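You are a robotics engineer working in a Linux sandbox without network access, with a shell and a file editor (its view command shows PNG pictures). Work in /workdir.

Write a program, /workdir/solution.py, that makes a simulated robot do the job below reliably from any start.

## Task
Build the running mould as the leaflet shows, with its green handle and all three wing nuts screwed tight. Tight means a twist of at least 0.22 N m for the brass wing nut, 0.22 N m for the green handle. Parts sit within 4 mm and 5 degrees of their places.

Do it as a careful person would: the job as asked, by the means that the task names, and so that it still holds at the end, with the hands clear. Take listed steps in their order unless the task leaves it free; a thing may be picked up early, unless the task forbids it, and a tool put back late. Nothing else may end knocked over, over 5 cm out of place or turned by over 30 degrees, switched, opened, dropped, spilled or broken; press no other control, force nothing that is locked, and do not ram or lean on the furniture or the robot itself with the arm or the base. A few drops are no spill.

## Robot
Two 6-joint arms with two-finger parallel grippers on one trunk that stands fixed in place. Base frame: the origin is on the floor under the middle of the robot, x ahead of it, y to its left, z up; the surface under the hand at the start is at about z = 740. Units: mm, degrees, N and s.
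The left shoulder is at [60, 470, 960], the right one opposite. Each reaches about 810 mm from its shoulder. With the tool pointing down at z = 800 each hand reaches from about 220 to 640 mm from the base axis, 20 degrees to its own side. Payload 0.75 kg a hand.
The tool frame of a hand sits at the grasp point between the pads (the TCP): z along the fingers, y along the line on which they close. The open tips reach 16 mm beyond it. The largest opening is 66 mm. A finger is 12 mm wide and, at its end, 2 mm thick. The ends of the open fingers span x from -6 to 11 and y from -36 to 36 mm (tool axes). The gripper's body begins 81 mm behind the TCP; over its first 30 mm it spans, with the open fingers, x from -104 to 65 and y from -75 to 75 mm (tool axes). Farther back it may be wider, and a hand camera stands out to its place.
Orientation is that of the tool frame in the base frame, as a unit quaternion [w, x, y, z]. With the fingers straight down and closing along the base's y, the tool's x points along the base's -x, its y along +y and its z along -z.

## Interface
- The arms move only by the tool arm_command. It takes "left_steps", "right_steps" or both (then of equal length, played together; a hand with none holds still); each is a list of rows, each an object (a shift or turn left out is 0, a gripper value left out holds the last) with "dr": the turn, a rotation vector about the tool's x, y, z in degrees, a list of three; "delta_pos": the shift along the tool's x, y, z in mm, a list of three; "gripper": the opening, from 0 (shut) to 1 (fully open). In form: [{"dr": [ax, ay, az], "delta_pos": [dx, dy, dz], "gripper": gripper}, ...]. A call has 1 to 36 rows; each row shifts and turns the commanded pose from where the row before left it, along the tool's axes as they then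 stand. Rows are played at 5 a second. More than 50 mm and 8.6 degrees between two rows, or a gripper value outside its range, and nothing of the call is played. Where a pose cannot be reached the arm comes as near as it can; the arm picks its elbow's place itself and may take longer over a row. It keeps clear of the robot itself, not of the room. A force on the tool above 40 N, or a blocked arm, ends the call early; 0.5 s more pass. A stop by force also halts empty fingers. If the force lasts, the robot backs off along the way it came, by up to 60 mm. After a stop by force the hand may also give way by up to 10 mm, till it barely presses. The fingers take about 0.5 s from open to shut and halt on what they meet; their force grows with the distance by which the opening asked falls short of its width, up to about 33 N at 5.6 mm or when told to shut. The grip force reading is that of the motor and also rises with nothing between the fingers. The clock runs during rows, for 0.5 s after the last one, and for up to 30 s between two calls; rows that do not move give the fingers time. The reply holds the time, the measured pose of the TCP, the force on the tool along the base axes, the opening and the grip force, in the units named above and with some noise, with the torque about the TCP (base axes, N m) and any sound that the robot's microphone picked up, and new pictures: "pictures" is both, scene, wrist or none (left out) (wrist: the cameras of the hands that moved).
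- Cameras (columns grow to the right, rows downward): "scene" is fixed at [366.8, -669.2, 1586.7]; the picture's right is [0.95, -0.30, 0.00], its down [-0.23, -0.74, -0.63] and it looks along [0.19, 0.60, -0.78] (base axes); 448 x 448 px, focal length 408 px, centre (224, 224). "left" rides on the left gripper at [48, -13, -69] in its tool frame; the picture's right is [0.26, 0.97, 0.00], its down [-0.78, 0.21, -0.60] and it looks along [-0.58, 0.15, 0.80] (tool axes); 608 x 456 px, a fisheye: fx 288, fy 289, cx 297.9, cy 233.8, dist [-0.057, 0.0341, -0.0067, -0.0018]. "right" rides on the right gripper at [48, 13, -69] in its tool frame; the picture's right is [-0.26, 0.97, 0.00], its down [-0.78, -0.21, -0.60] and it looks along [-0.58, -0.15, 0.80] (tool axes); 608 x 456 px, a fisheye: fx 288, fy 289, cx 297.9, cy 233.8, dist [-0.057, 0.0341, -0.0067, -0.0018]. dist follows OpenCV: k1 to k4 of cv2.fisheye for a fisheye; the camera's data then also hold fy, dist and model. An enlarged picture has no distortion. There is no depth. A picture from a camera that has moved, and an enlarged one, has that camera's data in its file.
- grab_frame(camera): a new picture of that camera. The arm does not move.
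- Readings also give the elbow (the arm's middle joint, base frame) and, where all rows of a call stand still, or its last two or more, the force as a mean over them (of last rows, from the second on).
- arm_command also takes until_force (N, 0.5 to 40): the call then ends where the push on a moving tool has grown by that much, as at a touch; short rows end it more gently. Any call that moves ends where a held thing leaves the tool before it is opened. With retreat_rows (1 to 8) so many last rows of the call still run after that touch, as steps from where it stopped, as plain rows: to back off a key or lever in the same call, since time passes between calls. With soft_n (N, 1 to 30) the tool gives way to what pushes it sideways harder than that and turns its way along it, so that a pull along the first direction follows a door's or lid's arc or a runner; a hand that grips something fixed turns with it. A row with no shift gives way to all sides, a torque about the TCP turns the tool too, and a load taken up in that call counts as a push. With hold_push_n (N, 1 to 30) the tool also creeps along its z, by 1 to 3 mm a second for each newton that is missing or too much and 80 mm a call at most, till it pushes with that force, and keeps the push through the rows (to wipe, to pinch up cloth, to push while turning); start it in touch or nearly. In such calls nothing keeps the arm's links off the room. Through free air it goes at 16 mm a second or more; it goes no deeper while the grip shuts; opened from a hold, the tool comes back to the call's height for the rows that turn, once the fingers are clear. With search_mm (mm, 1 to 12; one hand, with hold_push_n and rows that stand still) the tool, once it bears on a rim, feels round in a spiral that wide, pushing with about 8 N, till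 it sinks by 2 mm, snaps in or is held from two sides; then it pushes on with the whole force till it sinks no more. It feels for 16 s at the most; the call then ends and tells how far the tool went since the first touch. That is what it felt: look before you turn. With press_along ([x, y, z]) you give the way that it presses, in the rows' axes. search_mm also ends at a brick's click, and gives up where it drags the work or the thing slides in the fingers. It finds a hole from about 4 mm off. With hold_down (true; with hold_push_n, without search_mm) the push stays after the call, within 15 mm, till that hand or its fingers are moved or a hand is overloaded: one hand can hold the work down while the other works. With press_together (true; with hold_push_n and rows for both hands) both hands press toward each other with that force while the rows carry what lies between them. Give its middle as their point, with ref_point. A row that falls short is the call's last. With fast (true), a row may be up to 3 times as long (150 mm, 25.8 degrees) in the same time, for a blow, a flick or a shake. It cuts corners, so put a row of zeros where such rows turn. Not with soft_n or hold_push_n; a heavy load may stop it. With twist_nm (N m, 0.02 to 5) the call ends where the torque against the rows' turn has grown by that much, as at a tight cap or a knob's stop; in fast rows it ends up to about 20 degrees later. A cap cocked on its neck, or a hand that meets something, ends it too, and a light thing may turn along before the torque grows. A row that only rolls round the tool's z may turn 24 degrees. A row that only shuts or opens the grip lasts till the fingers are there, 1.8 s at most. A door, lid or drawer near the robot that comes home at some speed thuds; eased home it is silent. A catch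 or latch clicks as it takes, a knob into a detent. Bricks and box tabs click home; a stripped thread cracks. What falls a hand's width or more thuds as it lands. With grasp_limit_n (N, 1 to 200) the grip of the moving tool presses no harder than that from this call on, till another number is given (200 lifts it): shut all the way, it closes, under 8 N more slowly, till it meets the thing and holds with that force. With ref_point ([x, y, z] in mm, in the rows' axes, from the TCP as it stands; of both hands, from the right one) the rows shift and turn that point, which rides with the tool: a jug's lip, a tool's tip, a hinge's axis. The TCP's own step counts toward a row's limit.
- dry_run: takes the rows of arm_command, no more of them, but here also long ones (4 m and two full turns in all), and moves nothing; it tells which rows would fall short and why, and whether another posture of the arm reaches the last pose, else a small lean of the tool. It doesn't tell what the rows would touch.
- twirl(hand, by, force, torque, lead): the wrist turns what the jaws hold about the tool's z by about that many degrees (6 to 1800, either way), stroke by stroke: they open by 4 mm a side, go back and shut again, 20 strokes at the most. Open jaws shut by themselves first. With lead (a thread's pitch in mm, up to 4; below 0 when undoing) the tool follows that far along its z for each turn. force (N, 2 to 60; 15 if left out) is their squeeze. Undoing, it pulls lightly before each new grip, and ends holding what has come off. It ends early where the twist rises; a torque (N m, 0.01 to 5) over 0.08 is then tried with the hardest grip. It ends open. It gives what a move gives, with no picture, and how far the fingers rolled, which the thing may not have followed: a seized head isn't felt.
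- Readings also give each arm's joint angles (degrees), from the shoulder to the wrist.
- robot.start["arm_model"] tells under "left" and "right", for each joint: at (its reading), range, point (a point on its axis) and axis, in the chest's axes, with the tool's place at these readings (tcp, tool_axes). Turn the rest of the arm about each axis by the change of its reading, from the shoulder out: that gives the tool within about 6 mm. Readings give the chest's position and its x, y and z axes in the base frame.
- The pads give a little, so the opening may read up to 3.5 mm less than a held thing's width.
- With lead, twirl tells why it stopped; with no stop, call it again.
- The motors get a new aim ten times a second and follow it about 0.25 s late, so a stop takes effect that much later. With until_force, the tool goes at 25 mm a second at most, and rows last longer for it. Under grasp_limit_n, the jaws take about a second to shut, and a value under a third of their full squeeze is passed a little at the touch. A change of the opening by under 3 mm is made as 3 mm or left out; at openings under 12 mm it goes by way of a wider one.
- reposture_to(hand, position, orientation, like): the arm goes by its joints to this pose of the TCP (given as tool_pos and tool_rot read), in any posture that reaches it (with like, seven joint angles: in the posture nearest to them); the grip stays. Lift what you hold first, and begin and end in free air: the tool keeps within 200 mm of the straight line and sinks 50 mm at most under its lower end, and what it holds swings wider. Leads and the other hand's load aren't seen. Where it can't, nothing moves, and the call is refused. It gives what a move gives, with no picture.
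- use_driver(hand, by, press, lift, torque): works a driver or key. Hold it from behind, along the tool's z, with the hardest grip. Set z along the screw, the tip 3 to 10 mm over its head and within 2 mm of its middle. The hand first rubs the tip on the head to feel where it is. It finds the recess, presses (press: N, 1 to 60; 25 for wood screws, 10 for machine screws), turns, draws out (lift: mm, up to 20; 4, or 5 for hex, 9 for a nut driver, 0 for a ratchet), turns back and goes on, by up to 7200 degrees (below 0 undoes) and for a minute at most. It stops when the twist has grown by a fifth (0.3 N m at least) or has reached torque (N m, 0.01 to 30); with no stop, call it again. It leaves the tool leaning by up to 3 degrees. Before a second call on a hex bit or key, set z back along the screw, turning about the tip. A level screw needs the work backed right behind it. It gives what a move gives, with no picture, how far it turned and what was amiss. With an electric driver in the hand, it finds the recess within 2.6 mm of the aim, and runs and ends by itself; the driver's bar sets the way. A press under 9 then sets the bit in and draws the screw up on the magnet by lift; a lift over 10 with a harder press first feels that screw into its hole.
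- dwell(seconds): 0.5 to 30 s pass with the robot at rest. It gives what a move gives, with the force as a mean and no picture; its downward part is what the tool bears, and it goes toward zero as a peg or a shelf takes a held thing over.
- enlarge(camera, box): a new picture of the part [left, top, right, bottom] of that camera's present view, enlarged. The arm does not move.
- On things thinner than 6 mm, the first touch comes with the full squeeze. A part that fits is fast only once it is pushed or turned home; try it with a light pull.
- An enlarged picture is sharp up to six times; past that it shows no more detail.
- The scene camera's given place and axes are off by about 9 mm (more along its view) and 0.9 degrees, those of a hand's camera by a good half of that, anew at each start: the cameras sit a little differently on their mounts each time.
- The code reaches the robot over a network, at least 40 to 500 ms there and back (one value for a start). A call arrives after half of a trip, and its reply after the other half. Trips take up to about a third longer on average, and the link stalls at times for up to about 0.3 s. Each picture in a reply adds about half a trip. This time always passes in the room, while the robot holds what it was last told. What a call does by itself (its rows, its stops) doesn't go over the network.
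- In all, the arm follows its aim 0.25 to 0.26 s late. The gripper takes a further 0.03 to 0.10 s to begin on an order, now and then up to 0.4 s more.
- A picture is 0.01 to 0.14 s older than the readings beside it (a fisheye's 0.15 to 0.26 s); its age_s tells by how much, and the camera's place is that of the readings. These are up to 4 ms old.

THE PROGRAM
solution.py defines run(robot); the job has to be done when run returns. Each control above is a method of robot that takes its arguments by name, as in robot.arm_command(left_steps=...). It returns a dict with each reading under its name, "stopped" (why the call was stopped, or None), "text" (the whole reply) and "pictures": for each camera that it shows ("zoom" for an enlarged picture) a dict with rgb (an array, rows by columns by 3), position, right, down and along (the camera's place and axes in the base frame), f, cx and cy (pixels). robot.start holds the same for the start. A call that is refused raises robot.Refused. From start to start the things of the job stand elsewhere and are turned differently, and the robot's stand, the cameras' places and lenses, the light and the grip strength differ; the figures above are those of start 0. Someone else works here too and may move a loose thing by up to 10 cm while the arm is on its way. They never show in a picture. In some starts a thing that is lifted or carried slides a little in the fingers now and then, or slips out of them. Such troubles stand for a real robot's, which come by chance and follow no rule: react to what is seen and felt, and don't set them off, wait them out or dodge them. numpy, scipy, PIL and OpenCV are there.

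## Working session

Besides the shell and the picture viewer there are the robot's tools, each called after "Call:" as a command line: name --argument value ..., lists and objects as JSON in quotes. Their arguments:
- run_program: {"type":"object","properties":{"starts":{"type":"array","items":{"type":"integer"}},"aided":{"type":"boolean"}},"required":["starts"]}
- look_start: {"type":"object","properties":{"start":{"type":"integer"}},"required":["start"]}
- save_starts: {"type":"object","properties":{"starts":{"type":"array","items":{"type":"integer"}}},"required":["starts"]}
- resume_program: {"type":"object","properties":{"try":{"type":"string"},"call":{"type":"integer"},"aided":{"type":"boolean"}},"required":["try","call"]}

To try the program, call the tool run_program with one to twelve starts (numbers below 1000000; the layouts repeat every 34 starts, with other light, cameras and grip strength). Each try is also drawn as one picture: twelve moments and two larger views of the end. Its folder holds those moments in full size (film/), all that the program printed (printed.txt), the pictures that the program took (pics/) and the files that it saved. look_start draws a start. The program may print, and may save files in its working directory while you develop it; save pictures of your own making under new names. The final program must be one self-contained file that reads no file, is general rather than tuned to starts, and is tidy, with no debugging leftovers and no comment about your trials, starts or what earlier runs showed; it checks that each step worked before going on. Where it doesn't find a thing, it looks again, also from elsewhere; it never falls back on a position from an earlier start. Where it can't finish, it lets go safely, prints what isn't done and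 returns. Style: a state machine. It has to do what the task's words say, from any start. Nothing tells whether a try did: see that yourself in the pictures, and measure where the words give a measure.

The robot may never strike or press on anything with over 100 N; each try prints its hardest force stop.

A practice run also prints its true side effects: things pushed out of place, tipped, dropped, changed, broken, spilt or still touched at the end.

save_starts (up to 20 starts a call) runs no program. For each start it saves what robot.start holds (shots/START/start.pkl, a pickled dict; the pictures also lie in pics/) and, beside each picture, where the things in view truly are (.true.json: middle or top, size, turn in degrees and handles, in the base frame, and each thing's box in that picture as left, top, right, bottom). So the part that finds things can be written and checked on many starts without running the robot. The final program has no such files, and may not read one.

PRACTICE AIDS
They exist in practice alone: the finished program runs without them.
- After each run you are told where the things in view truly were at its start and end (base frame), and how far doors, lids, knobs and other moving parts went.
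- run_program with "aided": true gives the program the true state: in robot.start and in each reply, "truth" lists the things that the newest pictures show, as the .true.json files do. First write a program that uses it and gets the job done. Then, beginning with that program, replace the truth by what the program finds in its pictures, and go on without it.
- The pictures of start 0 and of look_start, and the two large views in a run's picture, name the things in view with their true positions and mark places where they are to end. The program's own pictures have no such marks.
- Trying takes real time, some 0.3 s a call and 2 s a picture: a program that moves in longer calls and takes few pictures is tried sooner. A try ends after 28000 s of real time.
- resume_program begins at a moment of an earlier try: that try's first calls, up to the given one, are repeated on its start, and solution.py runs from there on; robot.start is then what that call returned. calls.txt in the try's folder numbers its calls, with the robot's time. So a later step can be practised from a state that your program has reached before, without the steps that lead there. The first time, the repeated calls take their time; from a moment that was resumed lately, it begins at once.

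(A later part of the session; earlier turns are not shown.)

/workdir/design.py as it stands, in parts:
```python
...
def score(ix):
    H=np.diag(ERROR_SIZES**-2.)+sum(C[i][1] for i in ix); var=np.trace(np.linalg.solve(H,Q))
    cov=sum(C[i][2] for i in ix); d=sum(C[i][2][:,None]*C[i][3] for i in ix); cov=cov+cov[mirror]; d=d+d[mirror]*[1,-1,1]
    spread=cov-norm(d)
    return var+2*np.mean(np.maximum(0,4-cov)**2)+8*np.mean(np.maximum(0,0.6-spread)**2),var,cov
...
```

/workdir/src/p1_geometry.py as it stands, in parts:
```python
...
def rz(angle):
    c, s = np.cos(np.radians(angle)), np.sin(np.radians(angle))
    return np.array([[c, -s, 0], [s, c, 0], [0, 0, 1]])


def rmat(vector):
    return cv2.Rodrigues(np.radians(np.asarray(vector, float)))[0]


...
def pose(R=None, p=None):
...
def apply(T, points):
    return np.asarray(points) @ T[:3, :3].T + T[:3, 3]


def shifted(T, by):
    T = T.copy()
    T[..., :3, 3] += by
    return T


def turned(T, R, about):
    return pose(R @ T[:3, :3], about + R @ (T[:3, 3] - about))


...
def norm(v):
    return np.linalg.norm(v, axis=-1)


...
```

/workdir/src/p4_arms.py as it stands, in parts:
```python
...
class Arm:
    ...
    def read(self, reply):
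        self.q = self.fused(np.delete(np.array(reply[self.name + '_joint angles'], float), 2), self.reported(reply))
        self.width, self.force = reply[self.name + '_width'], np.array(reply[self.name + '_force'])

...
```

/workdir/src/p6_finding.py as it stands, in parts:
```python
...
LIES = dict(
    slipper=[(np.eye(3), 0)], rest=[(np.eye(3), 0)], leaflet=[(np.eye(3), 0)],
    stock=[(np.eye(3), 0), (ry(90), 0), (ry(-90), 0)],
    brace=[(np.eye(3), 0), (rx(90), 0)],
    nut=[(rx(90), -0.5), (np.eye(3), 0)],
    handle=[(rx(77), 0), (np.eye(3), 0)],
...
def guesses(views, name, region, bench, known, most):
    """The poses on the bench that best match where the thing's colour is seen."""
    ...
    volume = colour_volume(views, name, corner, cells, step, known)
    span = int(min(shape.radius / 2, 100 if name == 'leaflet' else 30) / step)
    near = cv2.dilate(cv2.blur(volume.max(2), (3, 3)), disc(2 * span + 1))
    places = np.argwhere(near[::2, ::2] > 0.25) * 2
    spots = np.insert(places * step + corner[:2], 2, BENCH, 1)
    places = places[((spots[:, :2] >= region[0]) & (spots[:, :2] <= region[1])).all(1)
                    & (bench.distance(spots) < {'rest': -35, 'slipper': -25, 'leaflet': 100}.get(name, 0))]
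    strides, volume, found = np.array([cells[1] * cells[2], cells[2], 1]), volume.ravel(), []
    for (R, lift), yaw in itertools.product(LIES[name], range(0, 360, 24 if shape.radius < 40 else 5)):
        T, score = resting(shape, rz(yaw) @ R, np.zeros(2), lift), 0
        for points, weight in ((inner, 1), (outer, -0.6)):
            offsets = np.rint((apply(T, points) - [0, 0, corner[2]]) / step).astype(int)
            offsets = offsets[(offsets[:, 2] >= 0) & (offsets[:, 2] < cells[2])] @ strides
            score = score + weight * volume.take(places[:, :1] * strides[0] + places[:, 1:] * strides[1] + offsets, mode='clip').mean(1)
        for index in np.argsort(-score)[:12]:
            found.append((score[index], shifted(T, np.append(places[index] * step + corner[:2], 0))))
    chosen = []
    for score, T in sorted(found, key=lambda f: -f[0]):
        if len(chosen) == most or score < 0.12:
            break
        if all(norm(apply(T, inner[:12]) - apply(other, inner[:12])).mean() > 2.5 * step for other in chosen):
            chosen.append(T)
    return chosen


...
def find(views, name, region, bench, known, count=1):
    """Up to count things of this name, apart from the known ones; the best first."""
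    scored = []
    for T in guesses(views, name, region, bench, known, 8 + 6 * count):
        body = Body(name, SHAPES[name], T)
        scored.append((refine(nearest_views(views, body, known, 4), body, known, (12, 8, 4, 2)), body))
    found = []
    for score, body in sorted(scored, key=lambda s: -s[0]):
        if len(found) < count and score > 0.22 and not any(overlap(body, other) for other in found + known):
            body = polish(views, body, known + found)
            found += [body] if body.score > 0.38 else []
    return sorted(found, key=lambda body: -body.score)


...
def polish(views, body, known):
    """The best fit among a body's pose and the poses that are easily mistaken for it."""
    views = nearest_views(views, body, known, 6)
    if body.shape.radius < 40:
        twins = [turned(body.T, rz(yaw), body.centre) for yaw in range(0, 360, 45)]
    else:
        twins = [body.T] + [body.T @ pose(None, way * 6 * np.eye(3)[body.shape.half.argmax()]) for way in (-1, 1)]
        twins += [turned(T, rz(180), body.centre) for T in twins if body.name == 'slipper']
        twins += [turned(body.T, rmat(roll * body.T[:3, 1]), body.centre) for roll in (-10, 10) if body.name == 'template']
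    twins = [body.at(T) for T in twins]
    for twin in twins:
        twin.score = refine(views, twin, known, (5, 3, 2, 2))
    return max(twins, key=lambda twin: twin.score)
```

```bash
cd /workdir; cat src/p7_planning.py src/x0.py src/x1.py src/dev1.py src/e8.py
```

```text
# ---------------------------------------------------------------- grasps and the order of moves

class Grasp:
    """The tool's pose in a part's frame. Only a final grasp can put the part in its place."""

    def __init__(self, contact, approach, closing, depth, width, final, cost):
        self.T = frame(approach, closing, contact) @ pose(None, [-PAD_X, 0, depth - TIP])
        self.width, self.final, self.cost = width, final, cost
        self.opening = min(width + 17, OPEN)


TIP, PAD_X = 16.0, 3.0


def fan(contact, approach, closing, depth, width, tilts, final=False, cost=0.0):
    """Grasps at one place, tilted about the line on which the fingers close, either way round."""
    return [Grasp(contact, rmat(tilt * closing) @ approach, way * closing, depth, width, final, cost + abs(tilt) / 200)
            for tilt in tilts for way in (1, -1)]


TILTS = (0, -15, 15, -30, 30, -45, 45, -57, 57)
GRASPS = dict(
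    slipper=fan([4, 0, 10], -Z, Y, 5, 50, TILTS, True) + fan([19, 0, 29], -Z, Y, 7, 44, TILTS, True, 0.2),
    stock=fan([0, 60, 58], -Z, X, 12, 18, TILTS, True)
    + [g for side in (-X, X) for g in fan([0, 83, 52.5], side, Z, 5, 35, (0, -30, 30), cost=0.5)],
    brace=fan([0, 0, 8], -Z, Y, 4.5, 24, TILTS[:5], True) + fan([0, 0, 8.5], -Z, Y, 4, 24, TILTS[5:], True)
    + [g for side in (-Y, Y) for g in fan([30, 0, 5.8], side, Z, 7, 11.6, (0, -30, 30), cost=0.5)],
    nut=fan([0, 0, 15], -Z, X, 9, 41, [0], True) + fan([0, 0, 14.6], -Z, X, 3.6, 41, (-45, 45, -135, 135))
    + fan([0, 0, 14.6], -Z, X, 4.5, 41, (-65, 65, -90, 90, -115, 115)) + fan([0, 0, 14.6], -Z, X, 3, 41, (-35, 35, -145, 145), cost=0.3),
    handle=fan([0, 0, 30], -Z, X, 9, 36, [0], True) + fan([0, 0, 30], -Z, X, 8, 36, (-22, 22, -38, 38, -52, 52, -77, 77, -105, 105, -125, 125)),
    template=[g for y in (60, 82, 104) for g in fan([0, y, 64], -Z, X, 6, 23, TILTS, True, abs(y - 82) / 100)]
    + [g for y, z in ((62, 51.7), (83, 52.5), (104, 51.7)) for g in fan([10.5, y, z], -X, Z, 7, 40, (0, -20, 20, -40, 40))]
    + [g for y in (55, 82, 109) for g in fan([-10.5, y, 64], X, Z, 9, 16, (0, -20, 20, -40, 40), cost=abs(y - 82) / 100)]
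    + [g for y in (60, 104) for g in fan([0, y, 62], Z, X, 5, 23, (0, -20, 20, -40, 40))])


def way_in(T):
    """The direction in which open fingers come down on a part without touching it."""
    return unit(T[..., :3, 1] * T[..., 2:3, 1] - Z)


def backed(T, by, aloft=False):
    """The tool so far back on its way to a part that lies on the bench or is held aloft."""
    return shifted(T, -by * np.where(np.asarray(aloft)[..., None], T[..., :3, 2], way_in(T)))


RISE = 45.0
COMFORT = np.array([30, 9, 30, 50, 30, 45])


def strain(arm, tools, aloft=False):
    """How awkward it is for the arm to come down to these tool poses; inf where it cannot."""
    q, above = arm.postures(tools), arm.postures(backed(tools, RISE, aloft))
    margin = np.minimum(q - LIMITS[:, 0], LIMITS[:, 1] - q)
    cost = (ramp(margin, COMFORT, 0) ** 2).sum(-1) + (np.abs(q - above).max(-1) / 40) ** 2 + (q[..., 3] / 170) ** 2
    return np.where(np.isfinite(cost) & (margin > 1.5).all(-1), cost, np.inf)


def aliases(body):
    """The poses that a part has as well; a round part's x axis is made level."""
    if body.name != 'handle':
        return np.array([body.T, body.T @ pose(rx(180), [0, 0, 11.6])][:2 if body.name == 'brace' else 1])
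    axis = body.T[:3, 2]
    if axis[2] > 0.9:
        return np.array([body.T @ pose(rz(yaw)) for yaw in range(0, 180, 15)])
    return frame(axis, Z, body.T[:3, 3])[None]


GRID = 5.0


def free_room(bench, bodies):
    """Functions of places on the bench: how far from its rim, and how far from these bodies."""
    size = ((WORK_AREA[1] - WORK_AREA[0]) / GRID).astype(int) + 40

    def cells(points):
        return np.clip(np.rint((points[..., :2] - WORK_AREA[0]) / GRID).astype(np.int32) + 20, 0, size - 1)

    def distances(outlines, inside):
        free = np.full(size, 1 - inside, np.uint8)
        for outline in outlines:
            cv2.fillConvexPoly(free, cv2.convexHull(cells(outline)[:, ::-1].copy()), inside)
        table = GRID * np.minimum(cv2.distanceTransform(free, cv2.DIST_L2, 5), 100)
        return lambda points: table[tuple(np.moveaxis(cells(points), -1, 0))]

    return distances([bench.corners], 1), distances([apply(body.T, body.shape.corners) for body in bodies], 0)


def spread(poses, points):
    """These points at each of these poses."""
    return points @ poses[:, :3, :3].transpose(0, 2, 1) + poses[:, None, :3, 3]


def lying_about(shape, turns, step):
    """Poses all over the near part of the bench."""
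    places = np.mgrid[220:640:step, -560:561:step, :1].reshape(3, -1).T
    return np.vstack([shifted(np.repeat(resting(shape, R, np.zeros(2))[None], len(places), 0), places) for R in turns])


STABLE = dict(slipper=[np.eye(3)], stock=[np.eye(3)], brace=[np.eye(3)], nut=[np.eye(3), rx(90)],
              handle=[np.eye(3), rx(77)], template=[ry(90), ry(-69)])


def set_downs(rig, body):
    """Poses in which a part may be put down on the way, and a cost for the lack of room there."""
    poses = lying_about(body.shape, [rz(yaw) @ R for R in STABLE[body.name] for yaw in range(0, 360, 30)], 40)
    rim, things = free_room(rig.bench, [other for other in rig.bodies + rig.reserved if other is not body])
    points = spread(poses, probes(body.name)[1][:30])
    rim, things = rim(points).min(1), things(points).min(1)
    cost = 1.5 * ramp(things, 100, 10) ** 2 + ramp(rim, 50, 10) ** 2 + norm(poses[:, :2, 3] - body.centre[:2]) / 700
    return poses[(rim > 15) & (things > 15)], cost[(rim > 15) & (things > 15)]


@functools.cache
def meeting_poses(name):
    """Poses in the air between the arms, where one hand may take a part from the other."""
    turns = Rotation.random(900, rng=0).as_matrix()
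    places = np.random.default_rng(0).uniform([300, -50, BENCH + 170], [460, 50, BENCH + 240], (len(turns), 3))
    return np.array([pose(R, p - R @ SHAPES[name].centre) for R, p in zip(turns, places)])


@functools.cache
def clash(giving, taking):
    """A cost for how close two hands come with these grasps on one part."""
    if giving.final or not taking.final:
        return np.inf
    giver, taker = (Body('', hand_shape(round(g.opening)), g.T) for g in (giving, taking))
    least = min(separation(giver.at(shifted(giver.T, -a * giver.T[:3, 2])), taker.at(shifted(taker.T, -b * taker.T[:3, 2])))
                for a, b in ((0, 0), (20, 0), (0, 20)))
    return 2 * ramp(least, 25, 6) ** 2 if least > 6 else np.inf


START, GOAL, DOWN, AIR = range(4)
Step = collections.namedtuple('Step', 'arm kind T grasp')


class Plan:
    """The cheapest chain of grasps, set-downs and handovers that takes a part to one of its goals.

    Each step is an arm with a grasp on the part at a pose. Collisions are checked only along the
    cheapest chain, and then the search is repeated, till a chain holds.
    """

    def __init__(self, rig, body, goals=None, goal_costs=0.0):
        self.rig, self.body = rig, body
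        self.holder = next((k for k, arm in enumerate(rig.arms) if arm.load is body), None)
        self.grasps = GRASPS[body.name] + [arm.grasp for arm in rig.arms if arm.load is body]
        downs, down_costs = set_downs(rig, body)
        groups = [aliases(body), downs if goals is None else np.array(goals), downs,
                  meeting_poses(body.name)[:0 if body.name in ('slipper', 'nut', 'handle') else None]]
        self.poses, self.kind = np.vstack(groups), np.repeat(range(4), [len(group) for group in groups])
        self.extra = np.zeros(len(self.poses))
        self.extra[self.kind == GOAL], self.extra[self.kind == DOWN] = down_costs if goals is None else goal_costs, down_costs
        self.cost = np.full((2, len(self.poses), len(self.grasps)), np.inf, np.float32)
        for index, grasp in enumerate(self.grasps):
            tools = self.poses @ grasp.T
            heights = (tools[:, 2, :3] @ hand_shape(round(grasp.opening)).corners.T).min(1) + tools[:, 2, 3] - BENCH
            usable = (heights > 0.3) & ((self.kind == AIR) | (np.abs(tools[:, 2, 1]) < 0.75))
            usable &= (self.kind != GOAL) | grasp.final | (goals is None)
            for k, arm in enumerate(rig.arms):
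                self.cost[k, usable, index] = strain(arm, tools[usable], self.kind[usable] == AIR) + grasp.cost
        self.checked = set()

    def cheapest(self):
        """The cheapest chain as far as is known: arm, pose and grasp of each step, as numbers."""
        count, cost = len(GRASPS[self.body.name]), self.cost
        ends, air = np.flatnonzero((self.kind == GOAL) | (self.kind == DOWN)), np.flatnonzero(self.kind == AIR)
        lying, holding = np.where(self.kind == GOAL, self.extra, np.inf), np.full(cost.shape[::2], np.inf)
        passing = np.full((2, len(self.grasps), count), np.inf)
        for (k, given), taken in itertools.product(np.argwhere(np.isfinite(cost[:, air]).any(1)), range(count)):
            passing[k, given, taken] = 2 + clash(self.grasps[given], self.grasps[taken])
            if np.isfinite(passing[k, given, taken]):
                passing[k, given, taken] += (cost[k, air, given] + cost[1 - k, air, taken]).min()
        for _ in range(4):
            putting = (cost[:, ends] + lying[ends, None]).min(1)
            holding = np.minimum(putting, (passing + putting[::-1, None, :count]).min(2))
            lying = np.where(self.kind == GOAL, lying, self.extra + 2 + (cost + holding[:, None])[..., :count].min((0, 2)))

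        def take(node):
            k, index = np.unravel_index((cost[:, node] + holding)[:, :count].argmin(), (2, count))
            return k, node, index

        if self.holder is None:
            chain = [take(lying[self.kind == START].argmin())]
            total = lying[chain[0][1]]
        else:
            chain, total = [(self.holder, 0, count)], holding[self.holder, count]
        while np.isfinite(total) and len(chain) < 12:
            k, _, index = chain[-1]
            if holding[k, index] < putting[k, index]:
                taken = (passing[k, index] + putting[1 - k, :count]).argmin()
                node = air[(cost[k, air, index] + cost[1 - k, air, taken]).argmin()]
                chain += [(k, node, index), (1 - k, node, taken)]
                continue
            node = ends[(cost[k, ends, index] + lying[ends]).argmin()]
            chain.append((k, node, index))
            if self.kind[node] == GOAL:
                return chain[self.holder is not None:]
            chain.append(take(node))
        raise Setback(f'no way to move the {self.body.name}')

    def tightness(self, k, node, index):
        """A cost for how near the hand comes to other things in a step; inf if it is too near."""
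        arm, grasp, least = self.rig.arms[k], self.grasps[index], FAR
        for back in (0, 20, RISE):
            T = backed(self.poses[node] @ grasp.T, back, self.kind[node] == AIR)
            q = arm.postures(T)
            if np.isnan(q).any():
                return np.inf
            least = min(least, self.rig.room(arm, q, [arm.hand(T, grasp.opening)], [self.body]) - back / 10)
        return 2 * ramp(least, 10, 1) ** 2 if least > 1 else np.inf

    def steps(self):
        for _ in range(150):
            chain, before = self.cheapest(), self.cost.copy()
            first = self.holder is None and not self.checked
            starts = [tuple(step) for step in np.argwhere(np.isfinite(self.cost[:, self.kind == START]))] if first else []
            for step in set(chain + starts) - self.checked:
                self.cost[step] += self.tightness(*step)
                self.checked.add(step)
            for given, taken in zip(chain, chain[1:]):
                if self.kind[given[1]] == AIR == self.kind[taken[1]] and not self.can_meet(given, taken):
                    self.cost[:, given[1]] = np.inf
            if all(self.cost[step] < before[step] + 0.1 for step in chain):
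                return [Step(self.rig.arms[k], self.kind[node], self.poses[node], self.grasps[index]) for k, node, index in chain]
        raise Setback(f'no free way to move the {self.body.name}')

    def can_meet(self, *steps):
        (giver, p), (taker, q) = ((self.rig.arms[k], self.rig.arms[k].postures(self.poses[node] @ self.grasps[index].T))
                                  for k, node, index in steps)
        return min(norm(giver.limbs(p)[:, None] - taker.limbs(q)).min() - 2 * LIMB, limb_gap(giver.limbs(p), taker.hand(taker.tool(q))),
                   limb_gap(taker.limbs(q), giver.hand(giver.tool(p)))) > 30


# ---------------------------------------------------------------- where the parts belong

def seat(stud, z, yaw=0.0, offset=0.0):
    return pose(rz(yaw), [*stud, z]) @ pose(None, [offset, 0, 0])


def brace_seats(stud, z):
    return [seat((stud + STOCK_STUD) / 2, z, azimuth(STOCK_STUD - stud) + flip) for flip in (0, 180)]


def screw_seats(stud, z):
    return [seat(stud, z, yaw) for yaw in range(0, 360, 20)]


MOULD = dict(stock=[seat(CENTRE_STUD, 0)], template=[seat(CENTRE_STUD, 0)],
             brace=brace_seats(LOW_STUD, 72)[:1] + brace_seats(HIGH_STUD, 84)[:1])
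SCREWS = [(CENTRE_STUD, 84), (LOW_STUD, 91), (HIGH_STUD, 103), (STOCK_STUD, 103)]
ELBOW_ROOM = 24.0


def footprints(site):
    return [Body('slipper', SHAPES['slipper'], site), Body('stock', SHAPES['stock'], site @ seat(CENTRE_STUD, 0))]


def upright_strain(arm, places):
    """The strain of standing straight above these places with the wrist's roll in mid range."""
    outward = unit((places - arm.shoulder) * [1, 1, 0])
    tools = np.zeros((len(places), 4, 4))
    tools[:, :3], tools[:, 3, 3] = np.stack([-outward, np.cross(Z, outward), 0 * outward - Z, places], 2), 1
    return strain(arm, tools)


def sites(rig, slipper):
    """Poses for the slipper at which the arms can build the mould, and their costs; the best first."""
    poses = np.vstack([[slipper.T], lying_about(slipper.shape, [rz(yaw) for yaw in range(0, 360, 10)], 20)])
    cost = np.r_[0, 2 + norm(poses[1:, :2, 3] - slipper.T[:2, 3]) / 700]
    for stud, z in SCREWS:
        places = spread(poses, np.array([[*stud, z + 22]]))[:, 0]
        cost = cost + 2 * np.minimum(*(upright_strain(arm, places) for arm in rig.arms))
        poses, cost = poses[np.isfinite(cost)], cost[np.isfinite(cost)]
    base = np.mgrid[-130:131:20, -25:26:50, :1].reshape(3, -1).T
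    outline = spread(poses, np.vstack([base, np.mgrid[-9:10:18, -46:176:17, :1].reshape(3, -1).T]))
    rim, fixtures = (f(outline).min(1) for f in free_room(rig.bench, [b for b in rig.bodies if b.name not in GRASPS]))
    cost = cost + np.where((rim > 10) & (fixtures > 35), 2 * ramp(rim, 35, 10) ** 2 + 3 * ramp(fixtures, 110, 35) ** 2, np.inf)
    for body in rig.bodies:
        if body.name in GRASPS and body is not slipper:
            room = free_room(rig.bench, [body])[1](outline[:, :len(base) if body.name == 'stock' else None]).min(1)
            cost = cost + np.where(room < ELBOW_ROOM + GRID, 5 if body.name == 'template' else 3, 1.5 * ramp(room, 90, ELBOW_ROOM) ** 2)
    best = np.argsort(cost)[:min(1500, np.isfinite(cost).sum())]
    poses, cost = poses[best], cost[best]
    for name, seats in MOULD.items():
        for place, body in zip(seats, [body for body in rig.bodies if body.name == name]):
            handed = name == 'template' and body.T[2, 2] < 0.8
            cost = cost + np.min([strain(arm, poses @ place @ grasp.T) + grasp.cost + 2 * ((arm.side * body.T[1, 3] > 0) != handed)
                                  for arm in rig.arms for grasp in GRASPS[name] if grasp.final], 0)
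    best = np.argsort(cost)[:min(60, np.isfinite(cost).sum())]
    return poses[best], cost[best]
def nearest(rig,name,p): return min((b for b in rig.bodies if b.name==name),key=lambda b:norm(b.centre[:2]-p))
def zoom(rig,arm,p,r):
    cam=arm.camera(); v=View(dict(rgb=np.zeros((456,608,3)),f=288,cx=298,cy=234,dist=[-0.057,0.0341,-0.0067,-0.0018]),cam)
    u=v.project(p); h=288*r/norm(p-cam[:3,3]); box=np.clip([u[0]-h,u[1]-h,u[0]+h,u[1]+h],0,[607,455,607,455])
    pic=rig.call('enlarge',camera=arm.name,box=[int(b) for b in box])['pictures']['zoom']
    return View(pic,arm.camera()@inv(arm.chain(arm.q)[2]@arm.mount)@picture_pose(pic),[arm.hand(whole=False)])
def rest_of(rig,b): return [o for o in rig.bodies if o is not b]
def xlook(rig,arm,b,slack=None):
    rig.play(arm,[arm.aim]*2); v=rig.view(arm); old=b.T; s=refine([v],b,rest_of(rig,b),slack=slack)
    say(rig,'look',b.name,f'{s:.2f}',difference(b.T,old),b.centre); return v
def xpick(rig,arm,b,g,rise=45,**opt):
    T=b.T@g.T; rig.grip(arm,g.opening); rig.go(arm,rig.posture(arm,shifted(T,-rise*way_in(T)))); xlook(rig,arm,b)
    T=b.T@g.T; N=shifted(T,-14*way_in(T)); rig.line(arm,N); say(rig,'near',difference(arm.tool(),N)); m=rig.settle(arm,N); say(rig,'settled',m,difference(arm.tool(),N),arm.trim)
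    xlook(rig,arm,b); T=b.T@g.T
    rig.line(arm,T,30); say(rig,'down',difference(arm.tool(),T)); m=rig.settle(arm,T,0.8,2); say(rig,'settled',m,difference(arm.tool(),T))
    rig.grip(arm,0,**opt); say(rig,'gripped',arm.width,rig.robot.last[arm.name+'_grip_force'],difference(arm.tool(),T),arm.force)
    arm.load,arm.hold=b,inv(g.T); H=inv(arm.tool())@b.T; arm.hold=pose(arm.hold[:3,:3],[H[0,3],arm.hold[1,3],H[2,3]]) if b.name in('nut','handle') else H
    rig.line(arm,shifted(arm.tool(),rise*Z)); xinspect(rig,arm)
def xinspect(rig,arm):
    b=arm.load; rig.play(arm,[arm.aim]*2); v=rig.view(arm); b.T=arm.tool(v.q)@arm.hold; old=arm.hold
    s=refine([v],b,rest_of(rig,b),slack=np.array([2,2,2,4,4,4.])); arm.hold=inv(arm.tool(v.q))@b.T
    say(rig,'inspect',b.name,f'{s:.2f}',difference(arm.hold,old),arm.width); return v
def xput(rig,arm,P,rise=45,press=1.0):
    b=arm.load; T=P@inv(arm.hold); rig.go(arm,rig.posture(arm,shifted(T,rise*Z))); xinspect(rig,arm)
    T=P@inv(arm.hold); N=shifted(T,6*Z); rig.line(arm,N); m=rig.settle(arm,N); say(rig,'settled',m,difference(arm.tool(),N))
    rig.line(arm,shifted(T,-press*Z),15); say(rig,'down',difference(arm.tool(),T),arm.force)
    b.T=P; xrelease(rig,arm,rise); xlook(rig,arm,b)
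def xrelease(rig,arm,rise=45):
    rig.grip(arm,min(arm.width+17,66)); arm.load=None; rig.line(arm,shifted(arm.tool(),-rise*way_in(arm.tool())))
def best(rig,arm,P,gs,skip=()):
    o=[]
    for g in gs:
        for p in (P if isinstance(P,list) else [P]):
            q=arm.postures(p@g.T); q2=arm.postures(shifted(p@g.T,50*Z))
            if np.isnan(q+q2).any(): continue
            c=rig.clearance(arm,q,g.opening,skip=skip,loaded=False)
            if c>0.3: o.append((abs(q[3])/200+abs(q[5])/300+g.cost+max(0,30-q[4])/20,g,p))
    o.sort(key=lambda t:t[0]); return o[0][1],o[0][2]
def show(steps): return ' '.join(f"{s.arm.name[0]}{'SGDA'[s.kind]}({s.T[0,3]:.0f},{s.T[1,3]:.0f}|t{angle_between((s.T@s.grasp.T)[:3,2],-Z):.0f})" for s in steps)
def held(arm,g):
    h=Grasp.__new__(Grasp); h.__dict__.update(g.__dict__); h.T=inv(arm.hold); arm.grasp=h
def xbring(rig,b,goals,pics=False):
    for _ in range(8):
        steps=Plan(rig,b,goals).steps(); s=steps[0]; say(rig,show(steps)); o=rig.other(s.arm)
        if s.kind==START:
            rig.go(o,PARK); b.T=s.T; xpick(rig,s.arm,b,s.grasp); held(s.arm,s.grasp)
            if pics: zoom(rig,s.arm,b.centre,32)
        elif s.kind==DOWN: xput(rig,s.arm,s.T)
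        elif s.kind==AIR: xhand(rig,s,steps[1])
        else: return steps
def part(rig,n): return [b for b in rig.bodies if b.name==n][0]
def xboth(rig,arm,others):
    b=arm.load; rig.play(arm,[arm.aim]*1); v=rig.view(arm); b.T=arm.tool(v.q)@arm.hold; old={o:o.T for o in others+[b]}
    r=fit([v],{b:np.array([2,2,2,4,4,4.]),**{o:np.array([2,2,.3,.3,.3,2]) for o in others}},[o for o in rig.bodies if o is not b and o not in others],(6,3,2))
    arm.hold=inv(arm.tool(v.q))@b.T
    say(rig,'both',*[f'{o.name} {r[o][0]:.2f}/{r[o][1]} {difference(o.T,old[o])}' for o in old]); return v
def xwhere(rig,arm,P,tag):
    D=inv(P)@arm.tool()@arm.hold; say(rig,tag,D[:3,3],rvec(D),'F',arm.force,'w',arm.width)
def xhand(rig,s,t):
    a,c,g=s.arm,t.arm,t.grasp; b=a.load
    rig.go(c,PARK); rig.go(a,rig.posture(a,s.T@inv(a.hold))); xinspect(rig,a)
    rig.grip(c,g.opening); rig.go(c,rig.posture(c,backed(b.T@g.T,45,True)))
    for back in (45,14):
        N=backed(b.T@g.T,back,True); rig.line(c,N); m=rig.settle(c,N,1.0,3); say(rig,'settled',m)
        rig.play(c,[c.aim]); v=rig.view(c); old=b.T; sc=refine([v],b,rest_of(rig,b),slack=np.array([2,2,2,2,2,2.])); say(rig,'taker sees',sc,difference(b.T,old)); a.hold=inv(a.tool())@b.T
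    T=b.T@g.T; rig.line(c,T,30); m=rig.settle(c,T,1,2); say(rig,'in',difference(c.tool(),T)); rig.grip(c,0); say(rig,'taken',c.width,a.width,a.force,c.force)
    c.hold=inv(c.tool())@b.T; c.load=b; a.load=None; rig.grip(a,min(a.width+17,66)); rig.line(a,backed(a.tool(),50,True)); xinspect(rig,c); held(c,g); rig.go(a,PARK)
def run(robot):
    rig=restore(robot); L,R=rig.arms; S=part(rig,'slipper'); st=part(rig,'stock'); te=part(rig,'template')
    xrelease(rig,L); xlook(rig,L,st); xlook(rig,L,S); say(rig,difference(inv(S.T)@st.T,seat(CENTRE_STUD,0)))
    s=xbring(rig,te,[st.T])[0]; arm=s.arm
    def at(z,x=0): return st.T@pose(None,[x,0,z])@inv(arm.hold)
    rig.go(arm,rig.posture(arm,at(85,4))); xboth(rig,arm,[S,st])
    rig.line(arm,at(38,4)); rig.settle(arm,at(38,4)); xboth(rig,arm,[S,st]); rig.settle(arm,at(35,0)); xwhere(rig,arm,st.T,'above')
    for z in (29,18,9,-2):
        rig.line(arm,at(z,-0.3),20); xwhere(rig,arm,st.T,f'cmd {z}'); xboth(rig,arm,[S,st]);  xwhere(rig,arm,st.T,f'seen {z}')
        if (inv(st.T)@te.T)[2,3]>z+4: break
    finish(rig)
import pickle, time, io, base64, zlib
np.set_printoptions(precision=2,suppress=True,linewidth=170)
class _P(pickle.Pickler):
    def persistent_id(s,o):
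        if isinstance(o,type) and globals().get(o.__name__) is o and o.__module__==Arm.__module__: return ('g',o.__name__)
        if isinstance(o,Log): return ('robot',0)
        if isinstance(o,View): return ('view',0)
        if isinstance(o,Shape):
            for k,v in SHAPES.items():
                if v is o: return ('shape',k)
class _U(pickle.Unpickler):
    def persistent_load(s,p): return globals()[p[1]] if p[0]=='g' else s.robot if p[0]=='robot' else None if p[0]=='view' else SHAPES[p[1]]
def freeze(o):
    f=io.BytesIO(); _P(f).dump(o); return zlib.compress(f.getvalue())
def thaw(b,robot):
    u=_U(io.BytesIO(zlib.decompress(b))); u.robot=robot; return u.load()
class Log:
    def __init__(s,robot,n=0):
        s.r=robot; s.n=n; s.Refused=robot.Refused; s.start=robot.start; s.rig=None; s.add('start',{},robot.start,None)
    def add(s,name,kw,r,state):
        d={k:v for k,v in r.items() if k not in('pictures','text')}; d['_before']=state
        if name not in ('arm_command','grab_frame') or r.get('stopped') or len(kw)>1: d['text']=r.get('text')
        d['pictures']={c:{k:(v if k!='rgb' else cv2.imencode('.png',v)[1]) for k,v in p.items()} for c,p in (r.get('pictures') or {}).items()}
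        with open('log.pkl','ab') as f: pickle.dump((s.n,name,kw,d),f)
        s.n+=1; s.last=r
    def __getattr__(s,name):
        def f(**kw):
            state=freeze(s.rig) if s.rig else None
            r=getattr(s.r,name)(**kw); s.add(name,kw,r,state); return r
        return f
def restore(robot,cls=None):
    robot=Log(robot,CALL); rig=thaw(base64.b64decode(STATE),robot); robot.rig=rig
    if cls: rig.__class__=cls
    for a in rig.arms: a.read(robot.start)
    return rig
def say(rig,*a): print(f'[{rig.robot.n-1} t={rig.robot.last.get("t")}]',*a)
def finish(rig): rig.robot.dwell(seconds=0.5)
def run(robot):
    robot=Log(robot); rig=Rig(robot)
    views=rig.survey(); ok=calibrate(rig.arms,views)
    pickle.dump(([a.errors for a in rig.arms],[(v.arm.name,v.q,v.T) for v in views]),open('cal.pkl','wb'))
    rig.bench=bench_outline(views); s=str(ok)
    for n,c in (('leaflet',1),('stock',1),('slipper',1),('brace',2),('template',1),('rest',1),('handle',1),('nut',3)):
        F=find(views,n,LEAFLET_AREA if n=='leaflet' else WORK_AREA,rig.bench,rig.bodies,c); rig.bodies+=F
        s+=f' {n[:4]} '+' '.join(f'{b.score:.2f}' for b in F)+(' MISSING' if len(F)<c else '')
    print(s); robot.rig=rig; finish(rig)
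```

```bash
cd /workdir; cat lib.py mk.py sv.py tdet.py topv.py jd.py rdet.sh; ls runs tmp | head -120
```

```text
import sys,pickle,glob,json,time
sys.path.insert(0,'/workdir')
import dv
for f in sorted(glob.glob('/workdir/src/p[1-9]*.py')): exec(compile(open(f).read(),f,'exec'))
def draw(v,bodies,col=(255,255,0),k=2,hide=None):
    im=cv2.resize(dv.bright(v.rgb),None,fx=k,fy=k,interpolation=cv2.INTER_CUBIC)
    for b in bodies:
        i,sh,e=edge_points(v,b,hide or bodies,5/k)
        for u in (v.project(apply(b.T,e[:,0]+sh[:,None]*(e[:,1]-e[:,0])))+0.5)*k-0.5: cv2.circle(im,tuple((u*8).round().astype(int)),4,col,-1,cv2.LINE_AA,3)
    return im
def survey_of(run):
    L=dv.load(run); arms={h:Arm(h,L[0]) for h in('left','right')}; E,VT=pickle.load(open(f'/workdir/runs/{run}/cal.pkl','rb'))
    for a,e in zip(arms.values(),E): a.errors=e
    V=[]
    for d,(h,q,T) in zip([d for d in L if d['_name']=='grab_frame'],VT):
        a=arms[h]; v=View(d['pictures'][h],T,[a.hand(T@inv(a.eye()),66,False)]); v.arm,v.q,v.width=a,q,66; V.append(v)
    return list(arms.values()),V,L
NAMES={'mould slipper':'slipper','mould stock':'stock','zinc template':'template','red brace':'brace','green handle':'handle','brass wing nut':'nut','template rest':'rest','leaflet':'leaflet'}
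def truth_of(L):
    out=[]
    for d in L:
        for t in d.get('truth') or []:
            if not any(t['name']==o['name'] and norm(np.subtract(t['centre'],o['centre']))<8 for o in out): out.append(t)
    return out
RUNS=sorted(r.split('/')[-1] for r in glob.glob('/workdir/runs/009_*')+glob.glob('/workdir/runs/010_*')+glob.glob('/workdir/runs/017_*')+glob.glob('/workdir/runs/018_*'))
RUNS.sort(key=lambda r:int(r.split('start')[1]))
exec(open('/workdir/src/dev1.py').read())
def state_at(L,n):
    """the rig as it was before call n"""
    return thaw([d for d in L if d['_n']==n][0]['_before'],None)
def view_at(L,n):
    d=[d for d in L if d['_n']==n][0]; rig=thaw(d['_before'],None); h=d['_kw']['camera']; arm=[a for a in rig.arms if a.name==h][0]
    if 'left_tool_pos' in d: arm.read(d)
    if d['_name']=='grab_frame':
        p=d['pictures'][h]; q=arm.fused(arm.q,picture_pose(p)@inv(arm.mount)); v=View(p,arm.camera(q),[arm.hand(arm.tool(q),whole=False),rig.other(arm).hand()])
    else:
        p=d['pictures']['zoom']; q=arm.q; v=View(p,arm.camera(q)@inv(arm.chain(q)[2]@arm.mount)@picture_pose(p),[arm.hand(arm.tool(q),whole=False),rig.other(arm).hand()])
    v.arm,v.q,v.width=arm,q,arm.width
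    return v,rig
def rig_of(run):
    import os
    f=f'/workdir/tmp/rig_{run}.pkl'
    if not os.path.exists(f):
        A,V,L=survey_of(run); rig=Rig.__new__(Rig); rig.robot=Log.__new__(Log); rig.arms=A; rig.random=np.random.default_rng(0)
        rig.bodies=[Body(n,SHAPES[n],T) for n,T in pickle.load(open(f'/workdir/tmp/det_{run}.pkl','rb'))]
        rig.bench=bench_outline(V); rig.reserved=[]
        for a in A: a.read(L[70]); a.aim=a.q+a.sag(a.q); a.adrift=True
        open(f,'wb').write(freeze(rig))
    return thaw(open(f,'rb').read(),Log.__new__(Log))
def show(steps): return ' '.join(f"{s.arm.name[0]}{'SGDA'[s.kind]}({s.T[0,3]:.0f},{s.T[1,3]:.0f}|t{angle_between((s.T@s.grasp.T)[:3,2],-Z):.0f})" for s in steps)
"""python mk.py exp.py RUN CALL : builds solution.py that resumes with the state after that call"""
from lib import *
exp,run,call=sys.argv[1],sys.argv[2],int(sys.argv[3])
L=dv.load(run,False)
nxt=[d for d in L if d['_n']==call+1 and d.get('_before')]
if nxt: st=nxt[0]['_before']
else:
    assert call==70
    rig=rig_of(run)
    st=freeze(rig)
src=''.join(open(f).read() for f in sorted(glob.glob('src/p[1-9]*.py')))+open('src/dev1.py').read()
open('solution.py','w').write(src+f'CALL={call}\nSTATE={base64.b64encode(st)!r}\n'+''.join(open(f).read() for f in exp.split(',')))
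print(len(st),'bytes of state')
"""python sv.py RUN n1 n2 ... : draws the views of these calls with the state that followed"""
from lib import *
run=sys.argv[1]; L=dv.load(run); ims=[]; ns=[int(n) for n in sys.argv[2:] if n[0]!='-']; raw='-r' in sys.argv
for n in ns:
    v,rig=view_at(L,n)
    later=[d for d in L if d['_n']==n+1]
    if later: rig=thaw(later[0]['_before'],None)
    for a in rig.arms:
        if a.load: a.load.T=a.tool(v.q if a.name==v.arm.name else None)@a.hold
    im=draw(v,[] if raw else [b for b in rig.bodies if b.name!='leaflet'],k=2)
    if v.lens is not None and '-f' not in sys.argv: im=im[150:850,250:950]
    ims.append(cv2.resize(im,(700,int(700*im.shape[0]/im.shape[1])),interpolation=cv2.INTER_AREA))
dv.save('tmp/a.png',ims,2 if len(ims)<5 else 3,1.0 if len(ims)<5 else 0.72,ns)
from lib import *
for run in sys.argv[1:] or RUNS:
    A,V,L=survey_of(run); TR=truth_of(L); del L
    K=[]; BE=bench_outline(V); out=[]
    for n,c in (('leaflet',1),('stock',1),('slipper',1),('brace',2),('template',1),('rest',1),('handle',1),('nut',3)):
        t0=time.time(); F=find(V,n,LEAFLET_AREA if n=='leaflet' else WORK_AREA,BE,K,c); K+=F; s=n[:4]
        for b in F:
            d=min(norm(np.array(t['centre'])-b.centre) for t in TR if NAMES.get(t['name'])==n)
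            s+=f' {b.score:.2f}'+(f'!({d:.0f})' if d>(11 if n!='leaflet' else 25) else '')
        out.append(s+(' MISSING' if len(F)<c else ''))
    print(run[4:],' '.join(out),flush=True); pickle.dump([(b.name,b.T) for b in K],open(f'tmp/det_{run}.pkl','wb'))
from lib import *
def top(rig,extra=[],k=0.5):
    im=np.zeros((int(800*k),int(1500*k),3),np.uint8)
    def px(p): return np.int32(np.stack([(750-p[:,1])*k,(900-p[:,0])*k],1))
    cv2.fillConvexPoly(im,cv2.convexHull(px(rig.bench.corners)),(20,60,70))
    for a in rig.arms: cv2.circle(im,tuple(px(a.shoulder[None])[0]),int(590*k),(70,70,70))
    C=dict(slipper=(150,90,40),stock=(220,190,120),template=(200,200,220),brace=(220,50,50),nut=(255,220,0),handle=(0,220,0),rest=(110,70,60),leaflet=(90,90,90))
    for b in sorted(rig.bodies,key=lambda b:b.name!='rest'):
        for h in b.shape.hulls: cv2.fillConvexPoly(im,cv2.convexHull(px(apply(b.T,h))),C[b.name])
    for b in extra: cv2.polylines(im,[cv2.convexHull(px(apply(b.T,b.shape.corners)))],True,(255,0,255))
    return im
if __name__=='__main__':
  ims=[]
  for run in RUNS:
    rig=rig_of(run); S=[b for b in rig.bodies if b.name=='slipper'][0]; t=time.time(); P,c=sites(rig,S)
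    print(run,f'{time.time()-t:.1f}s',c[[0,5,-1]],gap(P[0],S.T)); ims.append(top(rig,footprints(P[0]),0.35))
  dv.save('tmp/a.png',ims,3,1,RUNS)
from lib import *
run=sys.argv[1]; L=dv.load(run,False); a,b=int(sys.argv[2]),int(sys.argv[3]); last={}
for d,nx in zip(L,L[1:]):
    if not a<=d['_n']<=b or d['_name']=='grab_frame' or not nx.get('_before'): continue
    rig=thaw(nx['_before'],None)
    for arm in rig.arms:
        if arm.name+'_steps' in d['_kw'] or d['_kw'].get('hand')==arm.name:
            o=last.get(arm.name,(arm.q,arm.aim)); last[arm.name]=(arm.q,arm.aim)
            print(d['_n'],len(d['_kw'].get(arm.name+'_steps',[])),'daim',arm.aim-o[1],'dq',arm.q-o[0],'err/band',(arm.aim-arm.q-arm.sag(arm.q))/FRICTION,'F',arm.force)
R=($(ls runs | grep -E "${1:-^0(09|10)}")); n=$((${#R[@]}/2))
(python tdet.py ${R[@]:0:$n} > tmp/o1 2>&1 &  python tdet.py ${R[@]:$n} > tmp/o2 2>&1; wait); cat tmp/o1 tmp/o2 | sed 's/\[[0-9]*s\]//g'
runs:
001_start0
004_start0
005_start11
005_start17
005_start20
005_start3
006_start0
006_start16
007_start0
008_start0
009_start0
009_start1
010_start11
010_start13
010_start17
010_start20
010_start24
010_start27
010_start3
010_start30
010_start33
010_start5
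010_start7
010_start9
011_start13
012_start13
013_start13
014_start13
015_start13
016_start13
017_start10
017_start12
017_start14
017_start15
017_start16
017_start18
017_start2
017_start4
017_start6
017_start8
018_start19
018_start21
018_start22
018_start23
018_start25
018_start26
018_start28
018_start29
018_start31
018_start32

tmp:
a.png
b.png
ba_006_start0.pkl
ba_006_start16.pkl
cal.pkl
col.pkl
det_009_start0.pkl
det_009_start1.pkl
det_010_start11.pkl
det_010_start13.pkl
det_010_start17.pkl
det_010_start20.pkl
det_010_start24.pkl
det_010_start27.pkl
det_010_start3.pkl
det_010_start30.pkl
det_010_start33.pkl
det_010_start5.pkl
det_010_start7.pkl
det_010_start9.pkl
det_017_start10.pkl
det_017_start12.pkl
det_017_start14.pkl
det_017_start15.pkl
det_017_start16.pkl
det_017_start18.pkl
det_017_start2.pkl
det_017_start4.pkl
det_017_start6.pkl
det_017_start8.pkl
det_018_start19.pkl
det_018_start21.pkl
det_018_start22.pkl
det_018_start23.pkl
det_018_start25.pkl
det_018_start26.pkl
det_018_start28.pkl
det_018_start29.pkl
dim1.pkl
dim2.pkl
dim3.pkl
gt_009_start0.pkl
gt_009_start1.pkl
gt_010_start11.pkl
gt_010_start13.pkl
gt_010_start17.pkl
gt_010_start20.pkl
gt_010_start24.pkl
gt_010_start27.pkl
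gt_010_start3.pkl
gt_010_start30.pkl
gt_010_start33.pkl
gt_010_start5.pkl
gt_010_start7.pkl
gt_010_start9.pkl
o1
o2
rig_009_start0.pkl
rig_009_start1.pkl
rig_010_start11.pkl
rig_010_start13.pkl
rig_010_start17.pkl
rig_010_start20.pkl
rig_010_start24.pkl
rig_010_start27.pkl
rig_010_start3.pkl
rig_010_start30.pkl
```

View /workdir/start0/pics/000_scene.png

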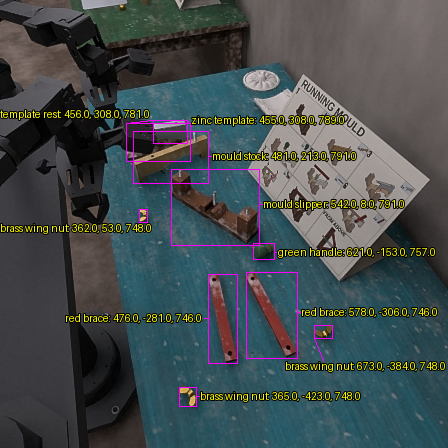

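```bash
cd /workdir; python - <<'E'
s=open('src/p6_finding.py').read()
s=s.replace("""        for index in np.argsort(-score)[:12]:
            found.append((score[index], shifted(T, np.append(places[index] * step + corner[:2], 0))))
""","""        order = np.argsort(-score)
        for index in order[np.sort(np.unique(patches[order], return_index=True)[1])[:12]]:
            found.append((score[index], shifted(T, np.append(places[index] * step + corner[:2], 0))))
""")
s=s.replace("""    for (R, lift), yaw in itertools.product(LIES[name]""","""    patches = places // int(max(shape.radius / 3 / step, 4)) @ [1000, 1]
    for (R, lift), yaw in itertools.product(LIES[name]""")
s=s.replace("""        if all(norm(apply(T, inner[:12]) - apply(other, inner[:12])).mean() > 2.5 * step for other in chosen):
            chosen.append(T)
""","""        apart = np.array([norm(apply(T, inner[:12]) - apply(other, inner[:12])).mean() for other in chosen])
        if (apart > 2.5 * step).all() and (apart < 1.5 * shape.radius).sum() < 10:
            chosen.append(T)
""")
s=s.replace("guesses(views, name, region, bench, known, 8 + 6 * count)","guesses(views, name, region, bench, known, 30 if name == 'template' else 8 + 6 * count)")
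s=s.replace("""        twins += [turned(T, rz(180), body.centre) for T in twins if body.name == 'slipper']
        twins += [turned(body.T, rmat(roll * body.T[:3, 1]), body.centre) for roll in (-10, 10) if body.name == 'template']
""","""        if body.name == 'slipper':
            twins += [turned(T, rz(180), body.centre) for T in twins]
        if body.name == 'template':
            twins += [turned(body.T, rmat(roll * body.T[:3, 1]), body.centre) for roll in (-10, 10)]
            twins += [body.T @ pose(rz(180), [0, y, 0]) for y in (137, 157, 177)]
""")
open('src/p6_finding.py','w').write(s)
E
export OMP_NUM_THREADS=1 OPENBLAS_NUM_THREADS=1
(timeout 500 python tdet.py 017_start12 018_start25 009_start0 > tmp/o1 2>&1 & timeout 500 python tdet.py 018_start26 018_start22 010_start13 > tmp/o2 2>&1; wait); cat tmp/o1 tmp/o2
```

```text
start12 leaf 0.61 stoc 0.70 slip 0.71 brac 0.78 0.78 temp 0.63 rest 0.75 hand 0.44 nut 0.69 0.66 0.65
start25 leaf 0.69 stoc 0.82 slip 0.74 brac 0.88 0.86 temp 0.65 rest 0.74 hand 0.41 nut 0.79 0.78 0.77
start0 leaf 0.70 stoc 0.79 slip 0.74 brac 0.85 0.84 temp 0.81 rest 0.61 hand 0.51 nut 0.77 0.77 0.76
start26 leaf 0.40!(441) stoc 0.80 slip 0.75 brac 0.88 0.80 temp 0.71 rest MISSING hand 0.47 nut 0.79 0.75 0.75
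start22 leaf 0.78 stoc 0.83 slip 0.71 brac 0.85 0.80 temp 0.77 rest MISSING hand 0.47 nut 0.77 0.77 0.75
start13 leaf 0.65 stoc 0.86 slip 0.74 brac 0.84 0.82 temp 0.64 rest 0.76 hand 0.49 nut 0.77 0.76 0.76
```

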